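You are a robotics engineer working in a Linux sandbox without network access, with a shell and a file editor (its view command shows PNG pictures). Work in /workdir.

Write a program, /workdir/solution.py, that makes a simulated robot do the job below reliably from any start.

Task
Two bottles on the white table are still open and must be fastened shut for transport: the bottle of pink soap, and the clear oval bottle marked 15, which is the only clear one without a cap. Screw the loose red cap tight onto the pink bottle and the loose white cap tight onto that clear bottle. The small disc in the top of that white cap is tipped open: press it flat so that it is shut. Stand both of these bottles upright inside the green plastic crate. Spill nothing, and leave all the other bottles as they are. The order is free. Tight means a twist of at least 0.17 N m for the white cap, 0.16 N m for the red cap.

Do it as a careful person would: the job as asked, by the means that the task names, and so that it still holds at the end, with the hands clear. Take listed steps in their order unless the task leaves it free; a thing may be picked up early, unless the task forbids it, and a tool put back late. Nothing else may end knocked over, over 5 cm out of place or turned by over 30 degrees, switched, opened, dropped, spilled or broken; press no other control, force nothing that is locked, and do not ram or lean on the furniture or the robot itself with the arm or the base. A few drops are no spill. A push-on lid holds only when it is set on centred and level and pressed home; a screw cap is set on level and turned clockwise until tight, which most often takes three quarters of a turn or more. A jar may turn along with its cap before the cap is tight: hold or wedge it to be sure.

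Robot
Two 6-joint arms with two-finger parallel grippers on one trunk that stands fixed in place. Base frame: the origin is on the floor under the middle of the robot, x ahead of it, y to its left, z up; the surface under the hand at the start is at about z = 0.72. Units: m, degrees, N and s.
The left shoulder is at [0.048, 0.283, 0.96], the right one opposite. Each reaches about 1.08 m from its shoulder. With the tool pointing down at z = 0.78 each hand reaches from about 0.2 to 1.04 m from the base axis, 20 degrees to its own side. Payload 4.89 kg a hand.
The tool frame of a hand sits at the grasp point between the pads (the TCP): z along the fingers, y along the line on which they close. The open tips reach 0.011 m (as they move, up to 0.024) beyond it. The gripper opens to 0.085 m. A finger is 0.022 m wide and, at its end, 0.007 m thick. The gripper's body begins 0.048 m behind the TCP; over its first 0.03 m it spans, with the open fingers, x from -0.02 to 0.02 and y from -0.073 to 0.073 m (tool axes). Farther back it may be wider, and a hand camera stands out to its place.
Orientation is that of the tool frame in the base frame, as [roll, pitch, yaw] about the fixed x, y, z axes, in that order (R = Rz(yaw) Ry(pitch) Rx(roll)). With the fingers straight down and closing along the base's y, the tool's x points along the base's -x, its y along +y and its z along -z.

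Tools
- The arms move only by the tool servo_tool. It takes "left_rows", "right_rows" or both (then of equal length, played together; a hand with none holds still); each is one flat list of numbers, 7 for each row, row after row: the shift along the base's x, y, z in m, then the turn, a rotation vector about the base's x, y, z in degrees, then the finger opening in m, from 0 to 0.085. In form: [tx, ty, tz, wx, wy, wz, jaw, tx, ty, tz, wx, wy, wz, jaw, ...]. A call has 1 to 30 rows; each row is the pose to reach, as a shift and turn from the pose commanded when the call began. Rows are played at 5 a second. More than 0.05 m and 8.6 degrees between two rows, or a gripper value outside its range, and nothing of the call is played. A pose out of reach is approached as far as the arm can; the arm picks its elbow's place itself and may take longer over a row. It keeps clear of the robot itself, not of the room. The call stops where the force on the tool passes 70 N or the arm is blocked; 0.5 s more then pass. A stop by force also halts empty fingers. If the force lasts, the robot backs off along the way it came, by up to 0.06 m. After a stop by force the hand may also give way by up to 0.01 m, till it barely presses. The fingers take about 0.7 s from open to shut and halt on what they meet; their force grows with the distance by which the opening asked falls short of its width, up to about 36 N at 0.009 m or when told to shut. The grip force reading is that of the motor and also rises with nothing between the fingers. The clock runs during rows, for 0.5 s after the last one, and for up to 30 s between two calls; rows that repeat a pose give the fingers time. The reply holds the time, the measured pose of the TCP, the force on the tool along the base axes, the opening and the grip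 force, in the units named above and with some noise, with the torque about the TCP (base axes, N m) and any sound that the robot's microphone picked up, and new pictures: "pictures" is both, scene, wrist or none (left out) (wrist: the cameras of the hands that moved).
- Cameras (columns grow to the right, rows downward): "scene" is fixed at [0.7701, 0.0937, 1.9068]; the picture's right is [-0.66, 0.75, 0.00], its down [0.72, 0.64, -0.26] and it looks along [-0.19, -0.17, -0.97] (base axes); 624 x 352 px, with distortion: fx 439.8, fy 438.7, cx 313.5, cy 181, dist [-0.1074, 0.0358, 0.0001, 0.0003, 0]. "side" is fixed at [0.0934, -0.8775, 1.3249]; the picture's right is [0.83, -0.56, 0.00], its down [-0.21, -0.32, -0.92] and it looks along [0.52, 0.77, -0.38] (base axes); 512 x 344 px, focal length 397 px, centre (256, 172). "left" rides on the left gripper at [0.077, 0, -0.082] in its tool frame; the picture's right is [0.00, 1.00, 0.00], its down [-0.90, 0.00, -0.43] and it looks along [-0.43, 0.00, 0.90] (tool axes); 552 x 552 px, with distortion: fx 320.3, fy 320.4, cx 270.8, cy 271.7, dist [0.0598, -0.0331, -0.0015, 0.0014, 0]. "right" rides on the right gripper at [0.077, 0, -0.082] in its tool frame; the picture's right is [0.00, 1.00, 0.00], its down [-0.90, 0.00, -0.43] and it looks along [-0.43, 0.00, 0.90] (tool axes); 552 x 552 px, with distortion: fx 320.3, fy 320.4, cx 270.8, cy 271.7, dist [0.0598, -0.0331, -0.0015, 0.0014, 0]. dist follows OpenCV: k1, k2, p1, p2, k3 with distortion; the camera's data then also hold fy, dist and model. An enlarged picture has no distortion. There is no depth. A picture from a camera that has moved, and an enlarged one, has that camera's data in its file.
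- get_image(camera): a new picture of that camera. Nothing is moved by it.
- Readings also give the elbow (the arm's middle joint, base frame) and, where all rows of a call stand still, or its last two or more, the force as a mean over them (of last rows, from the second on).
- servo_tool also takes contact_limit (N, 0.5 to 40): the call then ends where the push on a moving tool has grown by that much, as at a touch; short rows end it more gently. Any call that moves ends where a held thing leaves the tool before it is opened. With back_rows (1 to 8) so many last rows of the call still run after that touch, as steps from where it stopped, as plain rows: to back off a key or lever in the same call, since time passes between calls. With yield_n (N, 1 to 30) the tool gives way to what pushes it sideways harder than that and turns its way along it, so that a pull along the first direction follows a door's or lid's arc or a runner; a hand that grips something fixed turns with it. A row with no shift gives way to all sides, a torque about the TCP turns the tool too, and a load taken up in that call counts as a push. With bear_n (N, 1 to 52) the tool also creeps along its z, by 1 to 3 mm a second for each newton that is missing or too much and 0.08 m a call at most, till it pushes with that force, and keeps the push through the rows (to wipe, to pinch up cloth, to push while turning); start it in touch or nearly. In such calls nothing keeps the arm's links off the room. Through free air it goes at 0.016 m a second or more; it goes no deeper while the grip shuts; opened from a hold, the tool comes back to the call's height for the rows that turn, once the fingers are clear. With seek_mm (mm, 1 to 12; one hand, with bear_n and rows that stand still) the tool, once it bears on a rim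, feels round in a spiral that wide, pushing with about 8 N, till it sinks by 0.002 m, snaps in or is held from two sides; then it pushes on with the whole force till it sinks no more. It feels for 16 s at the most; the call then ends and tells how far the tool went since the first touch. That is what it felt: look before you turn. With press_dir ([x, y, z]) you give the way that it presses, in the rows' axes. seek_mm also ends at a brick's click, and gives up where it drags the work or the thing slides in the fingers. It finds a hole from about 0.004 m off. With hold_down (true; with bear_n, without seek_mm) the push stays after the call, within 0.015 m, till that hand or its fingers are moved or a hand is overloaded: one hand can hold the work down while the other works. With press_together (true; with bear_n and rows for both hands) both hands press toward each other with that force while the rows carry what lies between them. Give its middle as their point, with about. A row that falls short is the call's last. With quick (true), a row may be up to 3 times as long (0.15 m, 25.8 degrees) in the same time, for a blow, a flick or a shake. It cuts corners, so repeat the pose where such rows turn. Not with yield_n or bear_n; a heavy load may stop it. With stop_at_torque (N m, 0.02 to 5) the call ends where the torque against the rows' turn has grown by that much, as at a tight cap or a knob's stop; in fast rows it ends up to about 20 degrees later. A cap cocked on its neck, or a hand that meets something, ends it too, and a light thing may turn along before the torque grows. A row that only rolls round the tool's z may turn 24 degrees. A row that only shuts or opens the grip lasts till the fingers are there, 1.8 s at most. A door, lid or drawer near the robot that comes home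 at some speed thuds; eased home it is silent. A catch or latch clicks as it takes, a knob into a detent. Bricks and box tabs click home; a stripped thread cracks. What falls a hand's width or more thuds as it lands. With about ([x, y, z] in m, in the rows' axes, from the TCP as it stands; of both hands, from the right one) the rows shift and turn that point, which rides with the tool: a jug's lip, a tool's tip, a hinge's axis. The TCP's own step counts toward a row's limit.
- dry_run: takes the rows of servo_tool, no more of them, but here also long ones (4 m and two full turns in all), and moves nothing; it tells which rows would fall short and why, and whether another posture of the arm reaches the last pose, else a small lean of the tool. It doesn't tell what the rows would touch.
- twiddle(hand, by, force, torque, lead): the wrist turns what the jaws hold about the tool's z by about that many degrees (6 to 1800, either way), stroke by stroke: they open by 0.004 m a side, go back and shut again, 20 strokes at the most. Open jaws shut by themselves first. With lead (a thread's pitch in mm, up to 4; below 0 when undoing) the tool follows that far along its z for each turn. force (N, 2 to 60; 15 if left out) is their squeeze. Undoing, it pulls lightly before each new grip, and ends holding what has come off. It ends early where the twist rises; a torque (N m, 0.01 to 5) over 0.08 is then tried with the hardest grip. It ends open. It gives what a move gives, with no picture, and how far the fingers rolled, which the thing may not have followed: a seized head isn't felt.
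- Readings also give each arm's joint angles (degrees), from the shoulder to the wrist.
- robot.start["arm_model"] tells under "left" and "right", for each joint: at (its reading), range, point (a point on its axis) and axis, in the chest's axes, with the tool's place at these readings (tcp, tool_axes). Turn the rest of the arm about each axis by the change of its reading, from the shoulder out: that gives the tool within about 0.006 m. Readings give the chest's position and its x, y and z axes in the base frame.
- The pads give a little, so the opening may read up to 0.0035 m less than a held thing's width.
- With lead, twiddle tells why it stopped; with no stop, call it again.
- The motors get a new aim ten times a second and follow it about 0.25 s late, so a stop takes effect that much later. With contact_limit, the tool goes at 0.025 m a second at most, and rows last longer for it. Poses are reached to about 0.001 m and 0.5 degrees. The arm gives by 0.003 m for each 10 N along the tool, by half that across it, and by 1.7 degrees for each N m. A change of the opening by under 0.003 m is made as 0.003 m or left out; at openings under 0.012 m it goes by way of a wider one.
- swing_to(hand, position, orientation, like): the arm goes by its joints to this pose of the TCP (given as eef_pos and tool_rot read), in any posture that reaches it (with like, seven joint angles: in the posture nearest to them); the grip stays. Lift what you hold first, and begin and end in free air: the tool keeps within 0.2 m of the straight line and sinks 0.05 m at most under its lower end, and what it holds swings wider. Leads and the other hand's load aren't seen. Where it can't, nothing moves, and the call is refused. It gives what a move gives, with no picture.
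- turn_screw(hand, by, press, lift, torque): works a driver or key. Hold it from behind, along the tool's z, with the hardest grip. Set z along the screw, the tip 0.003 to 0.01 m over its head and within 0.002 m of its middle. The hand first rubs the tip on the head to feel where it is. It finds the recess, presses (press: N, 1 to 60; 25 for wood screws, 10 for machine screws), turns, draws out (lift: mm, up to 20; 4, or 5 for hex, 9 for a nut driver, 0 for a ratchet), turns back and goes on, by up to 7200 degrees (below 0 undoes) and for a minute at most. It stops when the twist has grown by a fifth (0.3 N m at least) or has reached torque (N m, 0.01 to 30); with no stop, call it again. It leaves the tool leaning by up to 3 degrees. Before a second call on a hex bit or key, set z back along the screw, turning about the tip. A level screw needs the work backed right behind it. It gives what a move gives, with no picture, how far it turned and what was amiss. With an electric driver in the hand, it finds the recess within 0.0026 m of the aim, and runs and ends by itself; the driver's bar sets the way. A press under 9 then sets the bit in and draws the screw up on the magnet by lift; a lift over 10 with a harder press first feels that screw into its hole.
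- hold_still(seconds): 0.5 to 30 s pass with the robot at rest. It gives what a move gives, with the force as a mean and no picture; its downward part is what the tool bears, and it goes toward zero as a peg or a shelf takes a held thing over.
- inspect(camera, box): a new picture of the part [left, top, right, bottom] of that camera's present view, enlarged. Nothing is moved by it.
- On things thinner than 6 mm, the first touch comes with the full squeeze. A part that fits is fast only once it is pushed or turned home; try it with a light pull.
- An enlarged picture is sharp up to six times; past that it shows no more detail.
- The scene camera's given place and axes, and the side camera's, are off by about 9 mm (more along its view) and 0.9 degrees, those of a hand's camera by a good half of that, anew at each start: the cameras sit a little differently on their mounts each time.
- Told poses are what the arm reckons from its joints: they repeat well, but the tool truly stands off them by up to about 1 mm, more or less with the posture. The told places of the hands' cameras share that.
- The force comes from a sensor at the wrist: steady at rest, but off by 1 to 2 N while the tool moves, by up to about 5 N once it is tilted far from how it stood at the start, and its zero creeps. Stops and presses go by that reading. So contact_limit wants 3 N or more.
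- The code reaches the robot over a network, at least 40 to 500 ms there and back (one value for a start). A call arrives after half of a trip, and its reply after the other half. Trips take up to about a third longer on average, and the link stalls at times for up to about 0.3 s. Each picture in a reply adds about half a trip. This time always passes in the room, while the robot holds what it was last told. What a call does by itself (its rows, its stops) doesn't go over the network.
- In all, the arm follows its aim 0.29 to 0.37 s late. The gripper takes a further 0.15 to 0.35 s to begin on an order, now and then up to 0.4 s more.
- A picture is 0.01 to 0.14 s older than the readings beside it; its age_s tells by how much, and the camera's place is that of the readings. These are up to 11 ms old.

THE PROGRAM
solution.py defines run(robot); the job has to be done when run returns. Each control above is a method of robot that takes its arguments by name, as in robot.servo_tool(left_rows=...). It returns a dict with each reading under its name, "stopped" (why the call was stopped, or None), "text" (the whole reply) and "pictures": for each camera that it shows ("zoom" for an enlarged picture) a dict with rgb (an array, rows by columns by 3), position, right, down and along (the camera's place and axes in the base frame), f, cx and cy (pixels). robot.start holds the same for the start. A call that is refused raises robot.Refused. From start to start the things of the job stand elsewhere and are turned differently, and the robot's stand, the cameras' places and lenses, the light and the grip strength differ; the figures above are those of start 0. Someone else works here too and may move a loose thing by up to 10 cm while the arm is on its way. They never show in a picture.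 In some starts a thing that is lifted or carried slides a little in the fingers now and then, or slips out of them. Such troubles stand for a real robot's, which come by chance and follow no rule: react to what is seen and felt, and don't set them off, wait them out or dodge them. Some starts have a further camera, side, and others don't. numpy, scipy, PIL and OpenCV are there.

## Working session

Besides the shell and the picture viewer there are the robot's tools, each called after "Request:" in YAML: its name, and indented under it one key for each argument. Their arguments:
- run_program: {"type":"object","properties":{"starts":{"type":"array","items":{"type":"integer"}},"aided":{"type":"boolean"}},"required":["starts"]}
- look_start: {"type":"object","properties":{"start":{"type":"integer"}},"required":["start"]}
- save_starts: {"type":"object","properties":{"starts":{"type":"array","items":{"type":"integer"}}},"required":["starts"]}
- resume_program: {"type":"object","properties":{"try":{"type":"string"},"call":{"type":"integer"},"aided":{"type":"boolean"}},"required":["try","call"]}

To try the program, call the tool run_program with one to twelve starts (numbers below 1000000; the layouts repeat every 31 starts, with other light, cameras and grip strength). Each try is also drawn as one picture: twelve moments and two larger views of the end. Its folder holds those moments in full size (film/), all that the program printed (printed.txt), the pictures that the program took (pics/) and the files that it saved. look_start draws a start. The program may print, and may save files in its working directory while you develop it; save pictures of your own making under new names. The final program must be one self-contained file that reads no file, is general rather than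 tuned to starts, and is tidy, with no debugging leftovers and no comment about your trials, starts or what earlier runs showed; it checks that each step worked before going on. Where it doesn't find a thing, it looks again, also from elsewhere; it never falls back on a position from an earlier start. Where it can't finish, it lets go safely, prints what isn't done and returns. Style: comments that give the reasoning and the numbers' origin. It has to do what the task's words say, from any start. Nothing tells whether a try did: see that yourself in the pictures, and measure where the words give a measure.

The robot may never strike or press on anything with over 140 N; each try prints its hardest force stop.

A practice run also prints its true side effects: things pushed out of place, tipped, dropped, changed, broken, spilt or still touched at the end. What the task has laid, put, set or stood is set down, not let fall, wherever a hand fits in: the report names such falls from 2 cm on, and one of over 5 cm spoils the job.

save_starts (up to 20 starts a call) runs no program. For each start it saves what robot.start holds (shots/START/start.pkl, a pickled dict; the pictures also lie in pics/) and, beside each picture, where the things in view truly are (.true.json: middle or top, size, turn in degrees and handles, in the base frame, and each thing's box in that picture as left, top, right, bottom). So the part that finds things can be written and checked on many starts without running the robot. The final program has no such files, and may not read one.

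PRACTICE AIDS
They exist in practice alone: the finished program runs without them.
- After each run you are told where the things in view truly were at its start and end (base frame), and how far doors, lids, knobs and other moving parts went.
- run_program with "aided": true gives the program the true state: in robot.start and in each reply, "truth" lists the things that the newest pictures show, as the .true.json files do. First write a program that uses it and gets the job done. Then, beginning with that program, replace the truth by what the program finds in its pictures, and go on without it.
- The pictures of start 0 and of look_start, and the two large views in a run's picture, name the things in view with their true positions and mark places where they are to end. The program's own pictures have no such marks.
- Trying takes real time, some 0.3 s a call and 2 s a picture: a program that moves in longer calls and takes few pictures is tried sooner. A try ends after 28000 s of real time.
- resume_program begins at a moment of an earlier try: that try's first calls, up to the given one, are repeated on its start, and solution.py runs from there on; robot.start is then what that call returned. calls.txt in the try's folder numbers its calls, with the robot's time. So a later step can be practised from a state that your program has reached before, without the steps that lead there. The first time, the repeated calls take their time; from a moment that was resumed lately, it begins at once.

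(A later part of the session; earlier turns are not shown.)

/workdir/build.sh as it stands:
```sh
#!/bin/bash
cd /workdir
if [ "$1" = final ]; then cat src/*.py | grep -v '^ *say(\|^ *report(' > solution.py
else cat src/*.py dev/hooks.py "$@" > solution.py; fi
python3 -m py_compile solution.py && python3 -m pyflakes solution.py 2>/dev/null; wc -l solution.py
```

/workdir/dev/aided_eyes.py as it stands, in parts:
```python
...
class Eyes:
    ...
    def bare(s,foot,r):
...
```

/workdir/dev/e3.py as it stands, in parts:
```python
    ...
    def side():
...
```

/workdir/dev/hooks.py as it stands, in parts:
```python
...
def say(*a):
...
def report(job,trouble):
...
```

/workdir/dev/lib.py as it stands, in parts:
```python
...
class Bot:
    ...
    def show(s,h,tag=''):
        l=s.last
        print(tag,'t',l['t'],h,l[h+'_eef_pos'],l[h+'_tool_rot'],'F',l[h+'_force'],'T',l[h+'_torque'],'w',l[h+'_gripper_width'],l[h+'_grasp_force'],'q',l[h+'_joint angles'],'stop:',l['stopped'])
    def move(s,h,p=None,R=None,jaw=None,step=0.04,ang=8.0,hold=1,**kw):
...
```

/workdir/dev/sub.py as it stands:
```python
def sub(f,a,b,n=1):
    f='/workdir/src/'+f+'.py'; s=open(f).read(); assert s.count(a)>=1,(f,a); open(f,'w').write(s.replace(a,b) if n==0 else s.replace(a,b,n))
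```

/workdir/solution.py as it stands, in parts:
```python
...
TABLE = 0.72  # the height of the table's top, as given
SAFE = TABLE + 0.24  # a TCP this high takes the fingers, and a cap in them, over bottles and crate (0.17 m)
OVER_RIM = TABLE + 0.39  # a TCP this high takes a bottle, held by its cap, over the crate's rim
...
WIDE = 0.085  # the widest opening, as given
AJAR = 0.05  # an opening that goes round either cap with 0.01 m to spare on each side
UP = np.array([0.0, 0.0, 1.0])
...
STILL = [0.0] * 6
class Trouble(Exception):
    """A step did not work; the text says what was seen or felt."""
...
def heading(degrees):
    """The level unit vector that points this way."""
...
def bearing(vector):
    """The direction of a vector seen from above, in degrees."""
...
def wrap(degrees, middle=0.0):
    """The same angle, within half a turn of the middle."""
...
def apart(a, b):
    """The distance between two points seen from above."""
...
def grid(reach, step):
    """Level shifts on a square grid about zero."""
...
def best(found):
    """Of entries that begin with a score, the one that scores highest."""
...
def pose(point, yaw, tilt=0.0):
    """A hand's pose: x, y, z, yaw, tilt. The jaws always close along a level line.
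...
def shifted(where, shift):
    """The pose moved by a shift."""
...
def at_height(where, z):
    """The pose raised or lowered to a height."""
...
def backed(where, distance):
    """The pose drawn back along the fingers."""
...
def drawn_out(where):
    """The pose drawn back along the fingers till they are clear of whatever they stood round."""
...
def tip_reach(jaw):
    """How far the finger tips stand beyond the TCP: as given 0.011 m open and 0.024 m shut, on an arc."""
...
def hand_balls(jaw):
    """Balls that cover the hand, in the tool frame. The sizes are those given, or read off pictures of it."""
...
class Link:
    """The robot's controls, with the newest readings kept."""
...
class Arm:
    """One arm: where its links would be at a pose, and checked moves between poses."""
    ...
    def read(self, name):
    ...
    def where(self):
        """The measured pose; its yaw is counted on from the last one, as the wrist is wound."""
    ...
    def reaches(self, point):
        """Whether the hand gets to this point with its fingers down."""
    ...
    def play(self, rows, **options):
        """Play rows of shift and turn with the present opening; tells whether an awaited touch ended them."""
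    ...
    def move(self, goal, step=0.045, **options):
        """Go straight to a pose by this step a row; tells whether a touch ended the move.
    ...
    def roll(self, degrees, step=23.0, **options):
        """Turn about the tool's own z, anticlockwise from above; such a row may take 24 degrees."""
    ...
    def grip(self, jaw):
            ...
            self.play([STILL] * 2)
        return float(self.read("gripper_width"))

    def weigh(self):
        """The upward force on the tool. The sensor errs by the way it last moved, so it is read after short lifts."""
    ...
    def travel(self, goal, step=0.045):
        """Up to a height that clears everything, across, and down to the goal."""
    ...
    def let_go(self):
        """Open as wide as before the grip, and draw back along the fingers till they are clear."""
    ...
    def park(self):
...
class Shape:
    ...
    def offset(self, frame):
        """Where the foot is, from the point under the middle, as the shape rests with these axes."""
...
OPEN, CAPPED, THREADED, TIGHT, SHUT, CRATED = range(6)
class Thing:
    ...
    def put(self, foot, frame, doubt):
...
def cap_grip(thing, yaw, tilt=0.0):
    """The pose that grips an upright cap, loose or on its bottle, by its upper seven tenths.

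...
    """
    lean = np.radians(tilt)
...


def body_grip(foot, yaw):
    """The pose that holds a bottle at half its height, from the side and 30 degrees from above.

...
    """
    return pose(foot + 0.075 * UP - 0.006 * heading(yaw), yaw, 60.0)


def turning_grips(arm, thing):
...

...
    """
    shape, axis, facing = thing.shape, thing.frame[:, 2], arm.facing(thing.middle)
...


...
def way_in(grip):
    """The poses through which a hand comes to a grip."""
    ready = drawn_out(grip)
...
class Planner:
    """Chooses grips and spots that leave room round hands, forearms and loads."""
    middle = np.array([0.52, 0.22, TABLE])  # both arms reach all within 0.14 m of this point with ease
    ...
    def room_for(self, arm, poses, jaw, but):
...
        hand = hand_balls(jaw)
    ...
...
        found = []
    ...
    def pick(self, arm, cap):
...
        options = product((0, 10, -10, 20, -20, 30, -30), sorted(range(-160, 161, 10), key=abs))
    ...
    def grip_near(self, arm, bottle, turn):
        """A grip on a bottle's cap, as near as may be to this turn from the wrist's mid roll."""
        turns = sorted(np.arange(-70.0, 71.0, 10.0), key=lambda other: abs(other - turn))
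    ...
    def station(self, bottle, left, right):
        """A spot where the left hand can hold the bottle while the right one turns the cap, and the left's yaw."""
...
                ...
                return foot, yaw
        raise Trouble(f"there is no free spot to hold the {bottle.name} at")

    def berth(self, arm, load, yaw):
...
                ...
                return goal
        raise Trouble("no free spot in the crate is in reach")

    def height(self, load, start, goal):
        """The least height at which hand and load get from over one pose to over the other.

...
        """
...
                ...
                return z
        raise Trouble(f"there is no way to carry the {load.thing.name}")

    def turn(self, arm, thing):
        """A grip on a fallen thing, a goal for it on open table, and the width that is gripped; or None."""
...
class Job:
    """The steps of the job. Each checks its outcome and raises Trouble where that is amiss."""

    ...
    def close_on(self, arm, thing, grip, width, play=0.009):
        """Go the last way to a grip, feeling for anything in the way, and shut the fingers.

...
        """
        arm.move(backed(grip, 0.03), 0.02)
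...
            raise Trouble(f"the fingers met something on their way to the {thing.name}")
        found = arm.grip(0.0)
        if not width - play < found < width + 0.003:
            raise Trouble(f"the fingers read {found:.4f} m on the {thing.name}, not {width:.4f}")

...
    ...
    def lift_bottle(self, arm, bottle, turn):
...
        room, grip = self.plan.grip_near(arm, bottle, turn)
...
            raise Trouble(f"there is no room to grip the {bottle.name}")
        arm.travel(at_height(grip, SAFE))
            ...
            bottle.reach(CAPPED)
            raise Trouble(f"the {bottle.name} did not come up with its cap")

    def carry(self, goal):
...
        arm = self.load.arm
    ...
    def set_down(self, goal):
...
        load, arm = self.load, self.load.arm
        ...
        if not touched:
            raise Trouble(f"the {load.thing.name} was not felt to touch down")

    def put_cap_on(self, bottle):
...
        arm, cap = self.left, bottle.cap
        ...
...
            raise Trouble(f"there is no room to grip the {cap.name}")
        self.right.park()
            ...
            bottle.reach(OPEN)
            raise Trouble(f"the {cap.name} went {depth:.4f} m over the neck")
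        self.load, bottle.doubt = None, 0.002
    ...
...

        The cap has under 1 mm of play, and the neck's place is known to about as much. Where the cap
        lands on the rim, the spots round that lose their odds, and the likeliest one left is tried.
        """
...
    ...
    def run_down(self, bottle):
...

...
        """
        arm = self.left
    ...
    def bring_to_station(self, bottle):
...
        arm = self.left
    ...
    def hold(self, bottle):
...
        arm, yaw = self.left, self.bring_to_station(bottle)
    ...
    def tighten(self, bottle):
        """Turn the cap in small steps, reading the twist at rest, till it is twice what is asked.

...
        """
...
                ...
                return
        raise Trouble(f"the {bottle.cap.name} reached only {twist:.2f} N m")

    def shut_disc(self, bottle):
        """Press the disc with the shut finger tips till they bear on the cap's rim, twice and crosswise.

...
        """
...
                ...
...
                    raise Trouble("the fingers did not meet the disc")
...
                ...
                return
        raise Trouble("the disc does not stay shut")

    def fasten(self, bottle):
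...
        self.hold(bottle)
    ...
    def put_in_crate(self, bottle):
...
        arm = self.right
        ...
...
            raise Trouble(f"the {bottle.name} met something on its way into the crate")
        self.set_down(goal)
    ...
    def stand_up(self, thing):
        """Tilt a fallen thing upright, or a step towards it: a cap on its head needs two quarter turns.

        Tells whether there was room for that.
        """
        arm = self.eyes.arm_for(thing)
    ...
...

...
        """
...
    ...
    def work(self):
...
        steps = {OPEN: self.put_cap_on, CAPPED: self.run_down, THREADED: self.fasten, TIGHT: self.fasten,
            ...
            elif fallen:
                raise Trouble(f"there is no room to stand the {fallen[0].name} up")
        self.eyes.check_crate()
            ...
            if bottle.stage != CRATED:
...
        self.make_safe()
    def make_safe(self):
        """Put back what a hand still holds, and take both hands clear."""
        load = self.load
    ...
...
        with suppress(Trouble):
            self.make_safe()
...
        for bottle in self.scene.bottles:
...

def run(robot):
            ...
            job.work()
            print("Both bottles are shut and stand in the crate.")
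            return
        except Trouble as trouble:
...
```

```bash
cd /workdir
cat > src/50_job.py <<'E'


# ---------------------------------------------------------------------------------------------- planning

# The room that is wanted round a hand or a load, by how well the things' places are known: to 1 or 2 mm
# just after a close look, and the crate's to 5 mm.
SNUG, ROOMY, AMPLE = 0.002, 0.008, 0.015
ELBOW_ROOM = 0.028  # round a thing that is put down: an open finger with its knuckle fits past it


def cap_grip(thing, yaw, tilt=0.0):
    """The pose that grips an upright cap, loose or on its bottle, by its upper seven tenths.

    The pads grip about 0.008 m behind the tips; a tilt brings a finger's corner, 0.011 m aside, lower.
    """
    lean = np.radians(tilt)
    pads = thing.anchor + (0.008 * np.cos(lean) + 0.011 * abs(np.sin(lean)) - 0.7 * thing.head.height) * UP
    return backed(pose(pads, yaw, tilt), tip_reach(2 * thing.head.long) - 0.008)


def body_grip(foot, yaw):
    """The pose that holds a bottle at half its height, from the side and 30 degrees from above.

    So the wrist is clear of the table, and the hand is clear of another one that comes down on the cap.
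    """
    return pose(foot + 0.075 * UP - 0.006 * heading(yaw), yaw, 60.0)


def turning_grips(arm, thing):
    """Grips on a fallen thing, as (pose, tilt after the turn, width); the hand tilts by up to 60 degrees.

    First come those from which the hand can tilt it upright, then lay it flat, then only take it elsewhere.
    """
    shape, axis, facing = thing.shape, thing.frame[:, 2], arm.facing(thing.middle)
    lean = np.degrees(np.arccos(np.clip(axis[2], -1, 1)))
    height_now = shape.offset(thing.frame)[2] + shape.height / 2 * axis[2]  # of its middle, over the ground
    ways = [bearing(axis)] if lean < 170 else facing + np.arange(0, 360, 20)
    holds = [(thing.middle, shape.long)]
    if lean < 50 and isinstance(thing, Bottle):  # held by its cap, a bottle that lies flatter would swing down
        holds.insert(0, (thing.middle + (shape.height - thing.head.height) / 2 * axis, thing.head.long))
    for turn, height_after in ((lean, shape.height / 2), (lean - 90, shape.short)):
        tilts = [tilt for tilt in np.arange(-60, 61, 7.5) if abs(tilt + turn) < 61]
        tilts.sort(key=lambda tilt: abs(tilt + turn / 2))
        for (point, radius), tilt, way, sense in product(holds, tilts, ways, (1, -1)):
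            # The tips go a little past the middle, and stay 3 mm off the table before and after the turn.
            depth, leans = min(0.01, radius / 3), np.radians([tilt, tilt + turn])
            rise = 0.003 + depth * np.cos(leans) + 0.011 * np.abs(np.sin(leans)) - [height_now, height_after]
            up_after = np.cos(np.radians(turn)) * UP + np.sin(np.radians(turn)) * heading(way)
            pads = pose(point + np.maximum(rise, 0) @ [UP, up_after], wrap(way + 90 - 90 * sense, facing), sense * tilt)
            yield backed(pads, tip_reach(2 * radius) - depth), sense * (tilt + turn), 2 * radius
    if not shape.tall:
        for tilt, yaw in product((0, 15, -15, 30, -30), facing + np.arange(-165, 166, 15)):
            width = np.ptp(thing.balls[:, :3] @ heading(yaw + 90))
            yield backed(pose(thing.middle + 0.003 * UP, yaw, tilt), tip_reach(width) - 0.005), tilt, width


def opening_for(width):
    """The opening that goes round a thing with 0.01 m to spare on each side, as far as the hand opens."""
    return min(WIDE, width + 0.02)


def way_in(grip):
    """The poses through which a hand comes to a grip."""
    ready = drawn_out(grip)
    return [*np.linspace(at_height(ready, SAFE), ready, 4), *np.linspace(ready, grip, 9)]


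class Planner:
    """Chooses grips and spots that leave room round hands, forearms and loads."""
    middle = np.array([0.52, 0.22, TABLE])  # both arms reach all within 0.14 m of this point with ease

    def __init__(self, scene):
        self.scene = scene

    def room_for(self, arm, poses, jaw, but):
        """The least room between the arm at these poses and all things but one."""
        hand = hand_balls(jaw)
        return min(self.scene.room(arm.balls(where, hand), but) for where in poses)

    def roomiest(self, arm, thing, grips):
        """The first of these grips on a cap that is roomy, else the roomiest; with its room."""
        found = []
        for grip in grips:
            found.append((self.room_for(arm, way_in(grip), AJAR, thing), grip))
            if found[-1][0] >= ROOMY:
                break
        return best(found)

    def pick(self, arm, cap):
        """The least tilted grip on a loose cap; a tilt keeps the hand's body off a bottle that stands next to it."""
        options = product((0, 10, -10, 20, -20, 30, -30), sorted(range(-160, 161, 10), key=abs))
        return self.roomiest(arm, cap, (cap_grip(cap, arm.facing(cap.foot) + turn, tilt) for tilt, turn in options))

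    def grip_near(self, arm, bottle, turn):
        """A grip on a bottle's cap, as near as may be to this turn from the wrist's mid roll."""
        turns = sorted(np.arange(-70.0, 71.0, 10.0), key=lambda other: abs(other - turn))
        return self.roomiest(arm, bottle, (cap_grip(bottle, arm.facing(bottle.foot) + other) for other in turns))

    def station(self, bottle, left, right):
        """A spot where the left hand can hold the bottle while the right one turns the cap, and the left's yaw."""
        def cost(option):  # a short carry counts most; the left hand best points straight to the right
            foot, yaw = option
            return apart(foot, bottle.foot) + 0.5 * apart(foot, self.middle) + 0.0005 * abs(yaw + 90)

        spots = [foot for foot in [bottle.foot, *(self.middle + grid(0.14, 0.02))] if apart(foot, self.middle) < 0.141]
        for foot, yaw in sorted(product(spots, (-90.0, -75.0, -105.0, -60.0, -120.0)), key=cost):
            cap = shifted(cap_grip(bottle, right.facing(foot)), foot - bottle.foot)
            if (self.scene.elbow_room(foot, bottle) > ELBOW_ROOM
                    and self.room_for(left, way_in(body_grip(foot, yaw)), WIDE, bottle) > AMPLE
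                    and self.room_for(right, [*way_in(cap), at_height(cap, OVER_RIM)], WIDE, bottle) > AMPLE):
                return foot, yaw
        raise Trouble(f"there is no free spot to hold the {bottle.name} at")

    def berth(self, arm, load, yaw):
        """The hand's pose for a spot in the crate, best 0.07 m from its middle, so that both bottles have room."""
        scene, bottle, spots = self.scene, load.thing, []
        for along, across in product(np.arange(-0.13, 0.131, 0.02), np.arange(-0.08, 0.081, 0.02)):
            foot = scene.ground(scene.crate.foot + scene.crate.frame @ [along, across, 0])
            spots.append((np.hypot(abs(along) - 0.07, across) + 0.05 * apart(foot, arm.shoulder), foot))
        for _, foot in sorted(spots, key=lambda spot: spot[0]):
            goal = load.hand(foot, yaw, 0.0)
            if (scene.room(load.balls(goal), bottle) > ELBOW_ROOM + ROOMY
                    and self.room_for(arm, [goal, at_height(goal, OVER_RIM)], AJAR, bottle) > AMPLE):
                return goal
        raise Trouble("no free spot in the crate is in reach")

    def height(self, load, start, goal):
        """The least height at which hand and load get from over one pose to over the other.

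        The load keeps 0.02 m from the table and from other things, in case it slides down in the fingers,
        and no more, in case it slips out of them.
        """
        scene, hand = self.scene, hand_balls(2 * load.thing.shape.long)
        wanted = min(0.022, scene.room(load.balls(start), load.thing) - 0.003)
        for z in np.arange(max(start[2], goal[2]) + 0.025, OVER_RIM + 0.04, 0.015):
            way = np.linspace(at_height(start, z), at_height(goal, z), 25)
            balls = np.vstack([load.balls(where) for where in way])
            if (scene.room(balls, load.thing) > wanted and balls[:, 2].min() > TABLE + 0.018
                    and min(scene.room(load.arm.balls(where, hand), load.thing) for where in way) > SNUG):
                return z
        raise Trouble(f"there is no way to carry the {load.thing.name}")

    def turn(self, arm, thing):
        """A grip on a fallen thing, a goal for it on open table, and the width that is gripped; or None."""
        rooms = [(self.scene.elbow_room(spot, thing), spot) for spot in self.middle + [0.02, -0.06, 0] + grid(0.18, 0.03)]
        rooms.sort(key=lambda entry: apart(entry[1], thing.middle) - 4 * min(entry[0], 0.1))  # room beats nearness
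        spots = [spot for room, spot in rooms if room > ELBOW_ROOM][:20]
        for grip, tilt, width in turning_grips(arm, thing):
            jaw, load = opening_for(width), Load(arm, thing, grip)
            if self.room_for(arm, way_in(grip), jaw, None) > SNUG:
                # A thing that can't be tilted where it lies is swung round, to come at it from another side.
                swings = [swing for swing in range(-330, 331, 30) if abs(swing) >= 90 or abs(tilt - grip[4]) > 10]
                for spot, swing in product(spots, sorted(swings, key=abs)):
                    goal = load.resting(spot, grip[3] + swing, tilt)
                    if all(self.room_for(arm, poses, jaw, thing) > 1.5 * ROOMY for poses in ([goal], way_in(goal))):
                        return grip, goal, width
        return None


# --------------------------------------------------------------------------------------------------- job

TOUCH = 4.0  # a push that counts as a touch: twice the force sensor's error while it moves


class Job:
    """The steps of the job. Each checks its outcome and raises Trouble where that is amiss."""

    def __init__(self, robot):
        link = Link(robot)
        self.left, self.right = Arm(link, "left"), Arm(link, "right")
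        self.scene = Scene()
        self.eyes, self.plan = Eyes(self.scene, self.left, self.right), Planner(self.scene)
        self.load = None

    def close_on(self, arm, thing, grip, width, play=0.009):
        """Go the last way to a grip, feeling for anything in the way, and shut the fingers.

        The opening may read less than the width, since both the pads and thin plastic give.
        """
        arm.move(backed(grip, 0.03), 0.02)
        if arm.move(grip, 0.005, contact_limit=1.5 * TOUCH):
            raise Trouble(f"the fingers met something on their way to the {thing.name}")
        found = arm.grip(0.0)
        if not width - play < found < width + 0.003:
            raise Trouble(f"the fingers read {found:.4f} m on the {thing.name}, not {width:.4f}")

    def look_at_cap(self, arm, thing, yaw, tilt=0.0):
        """Bring the open fingers just over a cap, loose or on its bottle, and see exactly where it is."""
        arm.grip(AJAR)
        if isinstance(thing, Bottle):
            arm.travel(backed(cap_grip(thing, yaw), 0.06))
        else:
            arm.travel(drawn_out(cap_grip(thing, yaw, tilt)))
            self.eyes.look_round(arm, thing)
            self.eyes.glance(arm, thing)
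            arm.move(backed(cap_grip(thing, yaw, tilt), 0.05), 0.03)
        self.eyes.glance(arm, thing)

    def take_cap(self, arm, thing, yaw, tilt=0.0):
        self.look_at_cap(arm, thing, yaw, tilt)
        self.close_on(arm, thing, cap_grip(thing, yaw, tilt), 2 * thing.head.long)

    def lift_bottle(self, arm, bottle, turn):
        """Take a bottle by its cap. Half the lighter bottle's weight, which is 1.7 N, shows that the thread holds."""
        room, grip = self.plan.grip_near(arm, bottle, turn)
        if room < -SNUG:  # the balls overstate the hand by that much
            raise Trouble(f"there is no room to grip the {bottle.name}")
        arm.travel(at_height(grip, SAFE))
        empty = arm.weigh()
        self.take_cap(arm, bottle, grip[3])
        self.load = Load(arm, bottle, arm.where)
        arm.move(shifted(arm.where, 0.004 * UP))
        weight = empty - arm.weigh()
        say("weight", bottle.name, round(weight, 2))
        if weight < 0.8:
            bottle.reach(CAPPED)
            raise Trouble(f"the {bottle.name} did not come up with its cap")

    def carry(self, goal):
        """Bring the load over this pose of the hand, at half speed and no higher than it has to be."""
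        arm = self.load.arm
        z = self.plan.height(self.load, arm.where, goal)
        arm.move(at_height(arm.where, z), 0.025)
        arm.move(at_height(goal, z), 0.025)

    def set_down(self, goal):
        """Lower the load till it is felt to stand, and let go. It may have slid 0.02 m down the fingers."""
        load, arm = self.load, self.load.arm
        arm.move(shifted(goal, 0.02 * UP), 0.025)
        touched = arm.move(shifted(goal, -0.01 * UP), 0.003, contact_limit=TOUCH)
        say("touch down", touched, ((arm.where - goal)[:3] * 1000).round(1))
        load.thing.put(*load.placed(arm.where), 0.004)
        load.thing.settle(self.scene.ground(load.thing.middle))
        self.load = None
        arm.let_go()
        if not touched:
            raise Trouble(f"the {load.thing.name} was not felt to touch down")

    def put_cap_on(self, bottle):
        """Pick the loose cap up with the left hand and set it level on the bottle's neck."""
        arm, cap = self.left, bottle.cap
        room, grip = self.plan.pick(arm, cap)
        say("pick", cap.name, grip, "room", round(room, 4))
        if room < SNUG / 2:
            raise Trouble(f"there is no room to grip the {cap.name}")
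        self.right.park()
        self.take_cap(arm, cap, *grip[3:])
        load = self.load = Load(arm, cap, arm.where)
        arm.move(drawn_out(load.home), 0.025)
        # With the same roll as at the pick, what error the camera has left is the same for cap and neck.
        yaw, tilt = grip[3] - arm.facing(grip) + arm.facing(bottle.foot), grip[4]
        arm.travel(pose([*bottle.foot[:2], SAFE], yaw), 0.03)
        self.eyes.glance(arm, bottle, load=load)
        arm.move(load.hand(bottle.anchor + 0.025 * UP, yaw, tilt), 0.02)
        self.eyes.follow_slide(load)
        bottle.reach(CAPPED)  # from here on the cap may be on the neck, even if it slips out
        depth = self.feel_onto_neck(bottle, yaw, tilt)
        if not 0.006 < depth < 0.018:  # the thread begins about 0.012 m under the neck's rim
            bottle.reach(OPEN)
            raise Trouble(f"the {cap.name} went {depth:.4f} m over the neck")
        self.load, bottle.doubt = None, 0.002
        arm.let_go()

    def feel_onto_neck(self, bottle, yaw, tilt):
        """Lower the held cap over the neck till it touches; tells how far under the neck's rim it went.

        The cap has under 1 mm of play, and the neck's place is known to about as much. Where the cap
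        lands on the rim, the spots round that lose their odds, and the likeliest one left is tried.
        """
        load, arm, asides, spread = self.load, self.load.arm, grid(0.003, 0.0002), 0.0012
        necks = bottle.foot + bottle.bare.height * UP + asides
        odds = np.exp(-np.sum(asides ** 2, 1) / (2 * spread ** 2))
        for _ in range(16):
            onto = load.hand(necks[odds.argmax()], yaw, tilt)
            for height in (0.006, 0.003):  # the second step takes up what the first one missed
                arm.move(shifted(onto, height * UP), 0.01)
            arm.move(shifted(onto, -0.02 * UP), 0.002, contact_limit=TOUCH)
            depth = onto[2] - arm.where[2]
            say("set on depth", round(depth * 1000, 1), "aside", asides[odds.argmax()] * 1000)
            if depth > 0.006:
                break
            misses = np.linalg.norm((necks - load.placed(arm.where)[0])[:, :2], axis=1)
            odds *= np.minimum(misses / spread, 1.0) ** 2
            arm.move(shifted(arm.where, 0.008 * UP), 0.01)
        return depth

    def run_down(self, bottle):
        """Turn the cap down, under a light push, till the bottle turns with it.

        Two strokes, each nearly the wrist's range, are well over the thread's length of about one turn.
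        """
        arm = self.left
        self.right.park()
        for _ in range(2):
            self.take_cap(arm, bottle, arm.facing(bottle.foot) + 150.0)
            arm.roll(-300.0, bear_n=2 * TOUCH)
            say("run down", arm.where, arm.read("torque"))
            arm.let_go()
            bottle.reach(THREADED)
            self.eyes.refind_turned(arm, bottle)

    def bring_to_station(self, bottle):
        """Stand the bottle where both hands reach it; tells the yaw at which the left one can hold it there."""
        arm = self.left
        self.right.park()
        foot, yaw = self.plan.station(bottle, self.left, self.right)
        # The oval bottle is held by its broad faces; the fingers square it up over the last few degrees.
        turn = wrap(2 * (yaw - bearing(bottle.frame[:, 0]))) / 2 if bottle.shape.long > bottle.shape.short else 0.0
        say("station", foot, yaw, turn)
        if apart(foot, bottle.foot) > 0.005 or abs(turn) > 8.0:
            self.lift_bottle(arm, bottle, -turn / 2)
            goal = self.load.hand(foot, arm.where[3] + turn, 0.0)
            self.carry(goal)
            self.set_down(goal)
        return yaw

    def hold(self, bottle):
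        """Grip the bottle's body with the left hand, after a look from above and one from the side."""
        arm, yaw = self.left, self.bring_to_station(bottle)
        arm.travel(pose([*bottle.foot[:2], SAFE], yaw))
        self.eyes.look_round(arm, bottle)
        self.eyes.glance(arm, bottle)
        arm.grip(WIDE)
        ready = drawn_out(body_grip(bottle.foot, yaw))
        arm.travel(pose([*ready[:2], SAFE], yaw))
        arm.move(at_height(ready, SAFE))
        arm.move(ready, 0.03)
        self.eyes.glance(arm, bottle)
        self.close_on(arm, bottle, body_grip(bottle.foot, yaw), 2 * bottle.shape.short)
        bottle.doubt = 0.004

    def tighten(self, bottle):
        """Turn the cap in small steps, reading the twist at rest, till it is twice what is asked.

        The margin is for the sensor's error and for what a cap that rubs a little off its axis adds.
        Where the grip slips on the cap before that, 1.4 times what is asked will do, if it lasts.
        """
        arm, aim, enough = self.right, 2 * bottle.twist, 1.4 * bottle.twist
        for _ in range(3):
            self.take_cap(arm, bottle, arm.facing(bottle.foot) + 60.0)
            start, slack, twists = arm.where[3], arm.read("torque")[2], [0.0] * 3
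            while twists[-1] < aim and min(twists[-3:]) <= enough and start - arm.where[3] < 180.0:
                arm.roll(-8.0 if twists[-1] < 0.1 else -3.0, 4.0)  # finer once the cap bites, not to strip it
                twists.append(arm.read("torque")[2] - slack)
            twist = min(twists[-2:]) if twists[-1] < aim else twists[-1]
            say("twist", np.round(twists[3:], 2), "after", round(arm.where[3] - start, 1), arm.read("force"), arm.read("grasp_force"))
            arm.let_go()
            bottle.doubt = 0.002
            if twist > enough:
                bottle.reach(TIGHT)
                return
        raise Trouble(f"the {bottle.cap.name} reached only {twist:.2f} N m")

    def shut_disc(self, bottle):
        """Press the disc with the shut finger tips till they bear on the cap's rim, twice and crosswise.

        The disc rocks about its middle, so a press 2 mm off that may tip it again: it is aimed by a fresh look.
        """
        arm, facing = self.right, self.right.facing(bottle.foot)
        for _ in range(3):
            self.look_at_cap(arm, bottle, facing - 45.0)
            arm.grip(0.0)
            for turn in (-45.0, 45.0):
                flat = pose(bottle.anchor + tip_reach(0.0) * UP, facing + turn)
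                arm.travel(shifted(flat, 0.02 * UP), 0.02)
                if not arm.move(shifted(flat, -0.005 * UP), 0.003, contact_limit=TOUCH):
                    raise Trouble("the fingers did not meet the disc")
                arm.play([STILL] * 6, bear_n=44)  # a catch may take up to 40 N
                say("press", round((arm.where[2] - flat[2]) * 1000, 1), arm.read("force"))
                arm.move(shifted(flat, 0.04 * UP), 0.01)
            arm.grip(AJAR)
            if disc_is_flat(self.eyes.circle(arm, bottle), bottle):
                return
        raise Trouble("the disc does not stay shut")

    def fasten(self, bottle):
        """Hold the bottle with the left hand, while the right one tightens its cap and shuts its disc."""
        self.hold(bottle)
        if not self.eyes.cameras[self.right].learnt:
            self.eyes.circle(self.right, bottle)
        if bottle.stage < TIGHT:
            self.tighten(bottle)
        if bottle.disc:
            self.shut_disc(bottle)
        bottle.reach(SHUT)
        self.left.let_go()
        bottle.doubt = 0.004
        self.left.park()

    def put_in_crate(self, bottle):
        """Lift the bottle by its cap with the right hand, stand it in the crate, and see that it stands."""
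        arm = self.right
        if not arm.reaches([*bottle.foot[:2], OVER_RIM]):
            self.bring_to_station(bottle)
        self.eyes.check_crate()
        self.lift_bottle(arm, bottle, 0.0)
        goal = self.plan.berth(arm, self.load, arm.where[3])
        self.carry(goal)
        # The rim and the other bottle's top are within 0.04 m under the load: feel the way past them.
        if arm.move(shifted(arm.where, -0.04 * UP), 0.005, contact_limit=1.25 * TOUCH):
            raise Trouble(f"the {bottle.name} met something on its way into the crate")
        self.set_down(goal)
        self.eyes.glance(arm, bottle)
        bottle.reach(CRATED)

    def stand_up(self, thing):
        """Tilt a fallen thing upright, or a step towards it: a cap on its head needs two quarter turns.

        Tells whether there was room for that.
        """
        arm = self.eyes.arm_for(thing)
        plan = self.plan.turn(arm, thing)
        if not plan:
            return False
        grip, goal, width = plan
        say("turn", thing.name, thing.frame[:, 2], grip, goal)
        arm.grip(opening_for(width))
        arm.travel(at_height(drawn_out(grip), SAFE))
        arm.move(drawn_out(grip), 0.03)
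        before = thing.middle
        self.eyes.glance(arm, thing)
        # It may roll as the fingers shut, so any opening will do that shows something between them.
        self.close_on(arm, thing, shifted(grip, thing.middle - before), width, play=width - 0.015)
        self.load = Load(arm, thing, arm.where)
        self.carry(goal)
        self.set_down(goal)
        thing.doubt = 0.008
        arm.park()
        self.eyes.confirm(thing)
        return True

    def precedence(self, bottle):
        """The bottle with the lower value goes first.

        Open bottles are capped first, so that nothing can spill, but a cap that is hemmed in waits till
        the other bottle is out of the way. A bottle that is capped is finished before the other.
        """
        if bottle.stage == CAPPED:
            return 0, 0.0, 0.0
        if bottle.stage > CAPPED:
            return 2, -bottle.stage, -bottle.disc
        room, grip = self.plan.pick(self.left, bottle.cap)
        return (1, 0.0, 0.0) if room >= ROOMY and not grip[4] else (3, -min(room, ROOMY), abs(grip[4]))

    def work(self):
        """Take the next step that is due till both bottles are in the crate, and then check them once more."""
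        steps = {OPEN: self.put_cap_on, CAPPED: self.run_down, THREADED: self.fasten, TIGHT: self.fasten,
                 SHUT: self.put_in_crate}
        for _ in range(14):  # four steps a bottle, and some to spare for what has fallen
            fallen = [thing for thing in self.scene.things if not thing.stands]
            if any(map(self.stand_up, fallen)):
                continue
            # Where a fallen thing is hemmed in, the other bottle goes first; that may make room.
            due = [bottle for bottle in self.scene.bottles
                   if bottle.stage != CRATED and bottle not in fallen and bottle.cap not in fallen]
            if due:
                bottle = min(due, key=self.precedence)
                steps[bottle.stage](bottle)
            elif fallen:
                raise Trouble(f"there is no room to stand the {fallen[0].name} up")
        self.eyes.check_crate()
        for bottle in self.scene.bottles:  # the second bottle might have upset the first
            self.eyes.confirm(bottle)
            if bottle.stage != CRATED:
                raise Trouble(f"the {bottle.name} does not stand shut in the crate")
        self.make_safe()

    def make_safe(self):
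        """Put back what a hand still holds, and take both hands clear."""
        load = self.load
        if load and load.arm.read("gripper_width") > 0.015:  # half of a cap's width; less, and it has slipped out
            load.arm.move(shifted(load.arm.where, 0.02 * UP), 0.01)
            load.thing.put(*load.placed(load.home), 0.004)
            self.carry(load.home)
            self.set_down(load.home)
        elif load:
            load.thing.put(*load.placed(load.arm.where), 0.007)
        self.load = None
        for arm in (self.right, self.left):
            if arm.where[2] < SAFE - 0.01:
                arm.let_go()
            arm.park()

    def give_up(self):
        """Take the hands clear as far as that can be done, and say what is left to do."""
        with suppress(Trouble):
            self.make_safe()
        steps = "put its cap on", "screw its cap down", "tighten its cap", "shut its disc", "stand it in the crate"
        for bottle in self.scene.bottles:
            left = [step for stage, step in enumerate(steps) if stage >= bottle.stage and (bottle.disc or stage != TIGHT)]
            print(f"Not done for the {bottle.name}: {', '.join(left) or 'the last check that it stands in the crate'}.")


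def run(robot):
    job = Job(robot)
    for _ in range(10):  # whatever goes wrong, the work goes on from a fresh look at the table
        try:
            job.make_safe()
            job.eyes.survey()
            job.work()
            print("Both bottles are shut and stand in the crate.")
            return
        except Trouble as trouble:
            print(f"Going on from a fresh look, since {trouble}.")
            report(job, trouble)
    job.give_up()
E
cat > dev/lint.py <<'E'
import ast,sys,builtins,symtable
src=open('/workdir/solution.py').read(); tree=ast.parse(src)
top=symtable.symtable(src,'s','exec'); G={s.get_name() for s in top.get_symbols() if s.is_assigned() or s.is_imported() or s.is_namespace()}
used=set()
def walk(t):
    for s in t.get_symbols():
        if s.is_referenced() and (s.is_global() or t is top or t.get_type()=='class'):
            used.add(s.get_name())
            if s.is_global() and s.get_name() not in G and not hasattr(builtins,s.get_name()): print('undefined',s.get_name(),'in',t.get_name())
    for c in t.get_children(): walk(c)
walk(top)
print('unused globals',G-used)
for f in ast.walk(tree):
    if isinstance(f,ast.FunctionDef):
        st={n.id for n in ast.walk(f) if isinstance(n,ast.Name) and isinstance(n.ctx,ast.Store)}|{a.arg for a in f.args.args}
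        ld={n.id for n in ast.walk(f) if isinstance(n,ast.Name) and isinstance(n.ctx,ast.Load)}
        if st-ld-{'_','self'}: print('unused in',f.name,st-ld-{'_','self'})
attrs={n.attr for n in ast.walk(tree) if isinstance(n,ast.Attribute) and isinstance(n.ctx,ast.Load)}
for c in tree.body:
    if isinstance(c,ast.ClassDef):
        for m in c.body:
            if isinstance(m,ast.FunctionDef) and m.name not in attrs and not m.name.startswith('__'): print('unused method',c.name,m.name)
print('unread attrs',{n.attr for n in ast.walk(tree) if isinstance(n,ast.Attribute) and isinstance(n.ctx,ast.Store)}-attrs)
for i,l in enumerate(src.split('\n'),1):
    if len(l)>120 or l!=l.rstrip(): print(i,len(l),l.strip()[:70])
E
./build.sh final; python3 dev/lint.py
```

```text
1546 solution.py
unused globals {'run'}
unread attrs set()
665 121 self.layers[blur] = np.dstack([edges * np.float32(np.hypot(1, blur / 1
677 126 weights[:, 0, 0], weights[:, 1, 0], weights[:, 2, 1] = np.array([doubl
1195 122 rooms = [(self.scene.elbow_room(spot, thing), spot) for spot in self.m
1531 122 left = [step for stage, step in enumerate(steps) if stage >= bottle.st
```

```bash
cd /workdir/dev; python3 - <<'E'
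from sub import sub
sub('40_vision','''            self.layers[blur] = np.dstack([edges * np.float32(np.hypot(1, blur / 1.4)), self.clear])  # as high as before
''','''            gain = np.float32(np.hypot(1, blur / 1.4))  # an edge is 1.4 pixels wide; this keeps its peak
            self.layers[blur] = np.dstack([gain * edges, self.clear])
''')
sub('40_vision','''        weights = np.zeros((count, 3, 2), np.float32)
        weights[:, 0, 0], weights[:, 1, 0], weights[:, 2, 1] = np.array([doubled.real, doubled.imag, lengths]) / lengths.sum()
''','''        weights = np.zeros((count, 3, 2), np.float32)  # two layers count towards the edges, the third towards the sight
        weights[:, 0, 0], weights[:, 1, 0], weights[:, 2, 1] = doubled.real, doubled.imag, lengths
        weights /= lengths.sum()
''')
sub('50_job','''        rooms = [(self.scene.elbow_room(spot, thing), spot) for spot in self.middle + [0.02, -0.06, 0] + grid(0.18, 0.03)]
''','''        area = self.middle + [0.02, -0.06, 0.0] + grid(0.18, 0.03)  # one arm alone reaches a little farther
        rooms = [(self.scene.elbow_room(spot, thing), spot) for spot in area]
''')
sub('50_job','''        Open bottles are capped first, so that nothing can spill, but a cap that is hemmed in waits till
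        the other bottle is out of the way. A bottle that is capped is finished before the other.
''','''        A cap that is set on is run down at once, and then the other bottle is capped, so that nothing can
        spill. But a cap that is hemmed in waits till the other bottle is finished and out of the way.
''')
sub('50_job','''        """Take the hands clear as far as that can be done, and say what is left to do."""
        with suppress(Trouble):
            self.make_safe()
        steps = "put its cap on", "screw its cap down", "tighten its cap", "shut its disc", "stand it in the crate"
        for bottle in self.scene.bottles:
            left = [step for stage, step in enumerate(steps) if stage >= bottle.stage and (bottle.disc or stage != TIGHT)]
            print(f"Not done for the {bottle.name}: {', '.join(left) or 'the last check that it stands in the crate'}.")
''','''        """Let go, take the hands clear, and tell what is left to do."""
        with suppress(Trouble):
            self.make_safe()
        with suppress(Trouble):
            if self.load:  # it could not be put back, so it is lowered where it is till it rests on something
                arm, self.load = self.load.arm, None
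                arm.move(at_height(arm.where, TABLE), 0.005, contact_limit=TOUCH)
                arm.let_go()
                self.make_safe()
        for bottle in self.scene.bottles:
            steps = ["put its cap on", "screw its cap down", "tighten its cap", bottle.disc and "shut its disc",
                     "stand it in the crate", "check it there"]
            print(f"Not done for the {bottle.name}: {', '.join(filter(None, steps[bottle.stage:]))}.")
''')
E
cd ..; ./build.sh final; python3 dev/lint.py; grep -n "say(\|report(" solution.py
```

```text
1555 solution.py
unused globals {'run'}
unread attrs set()
```

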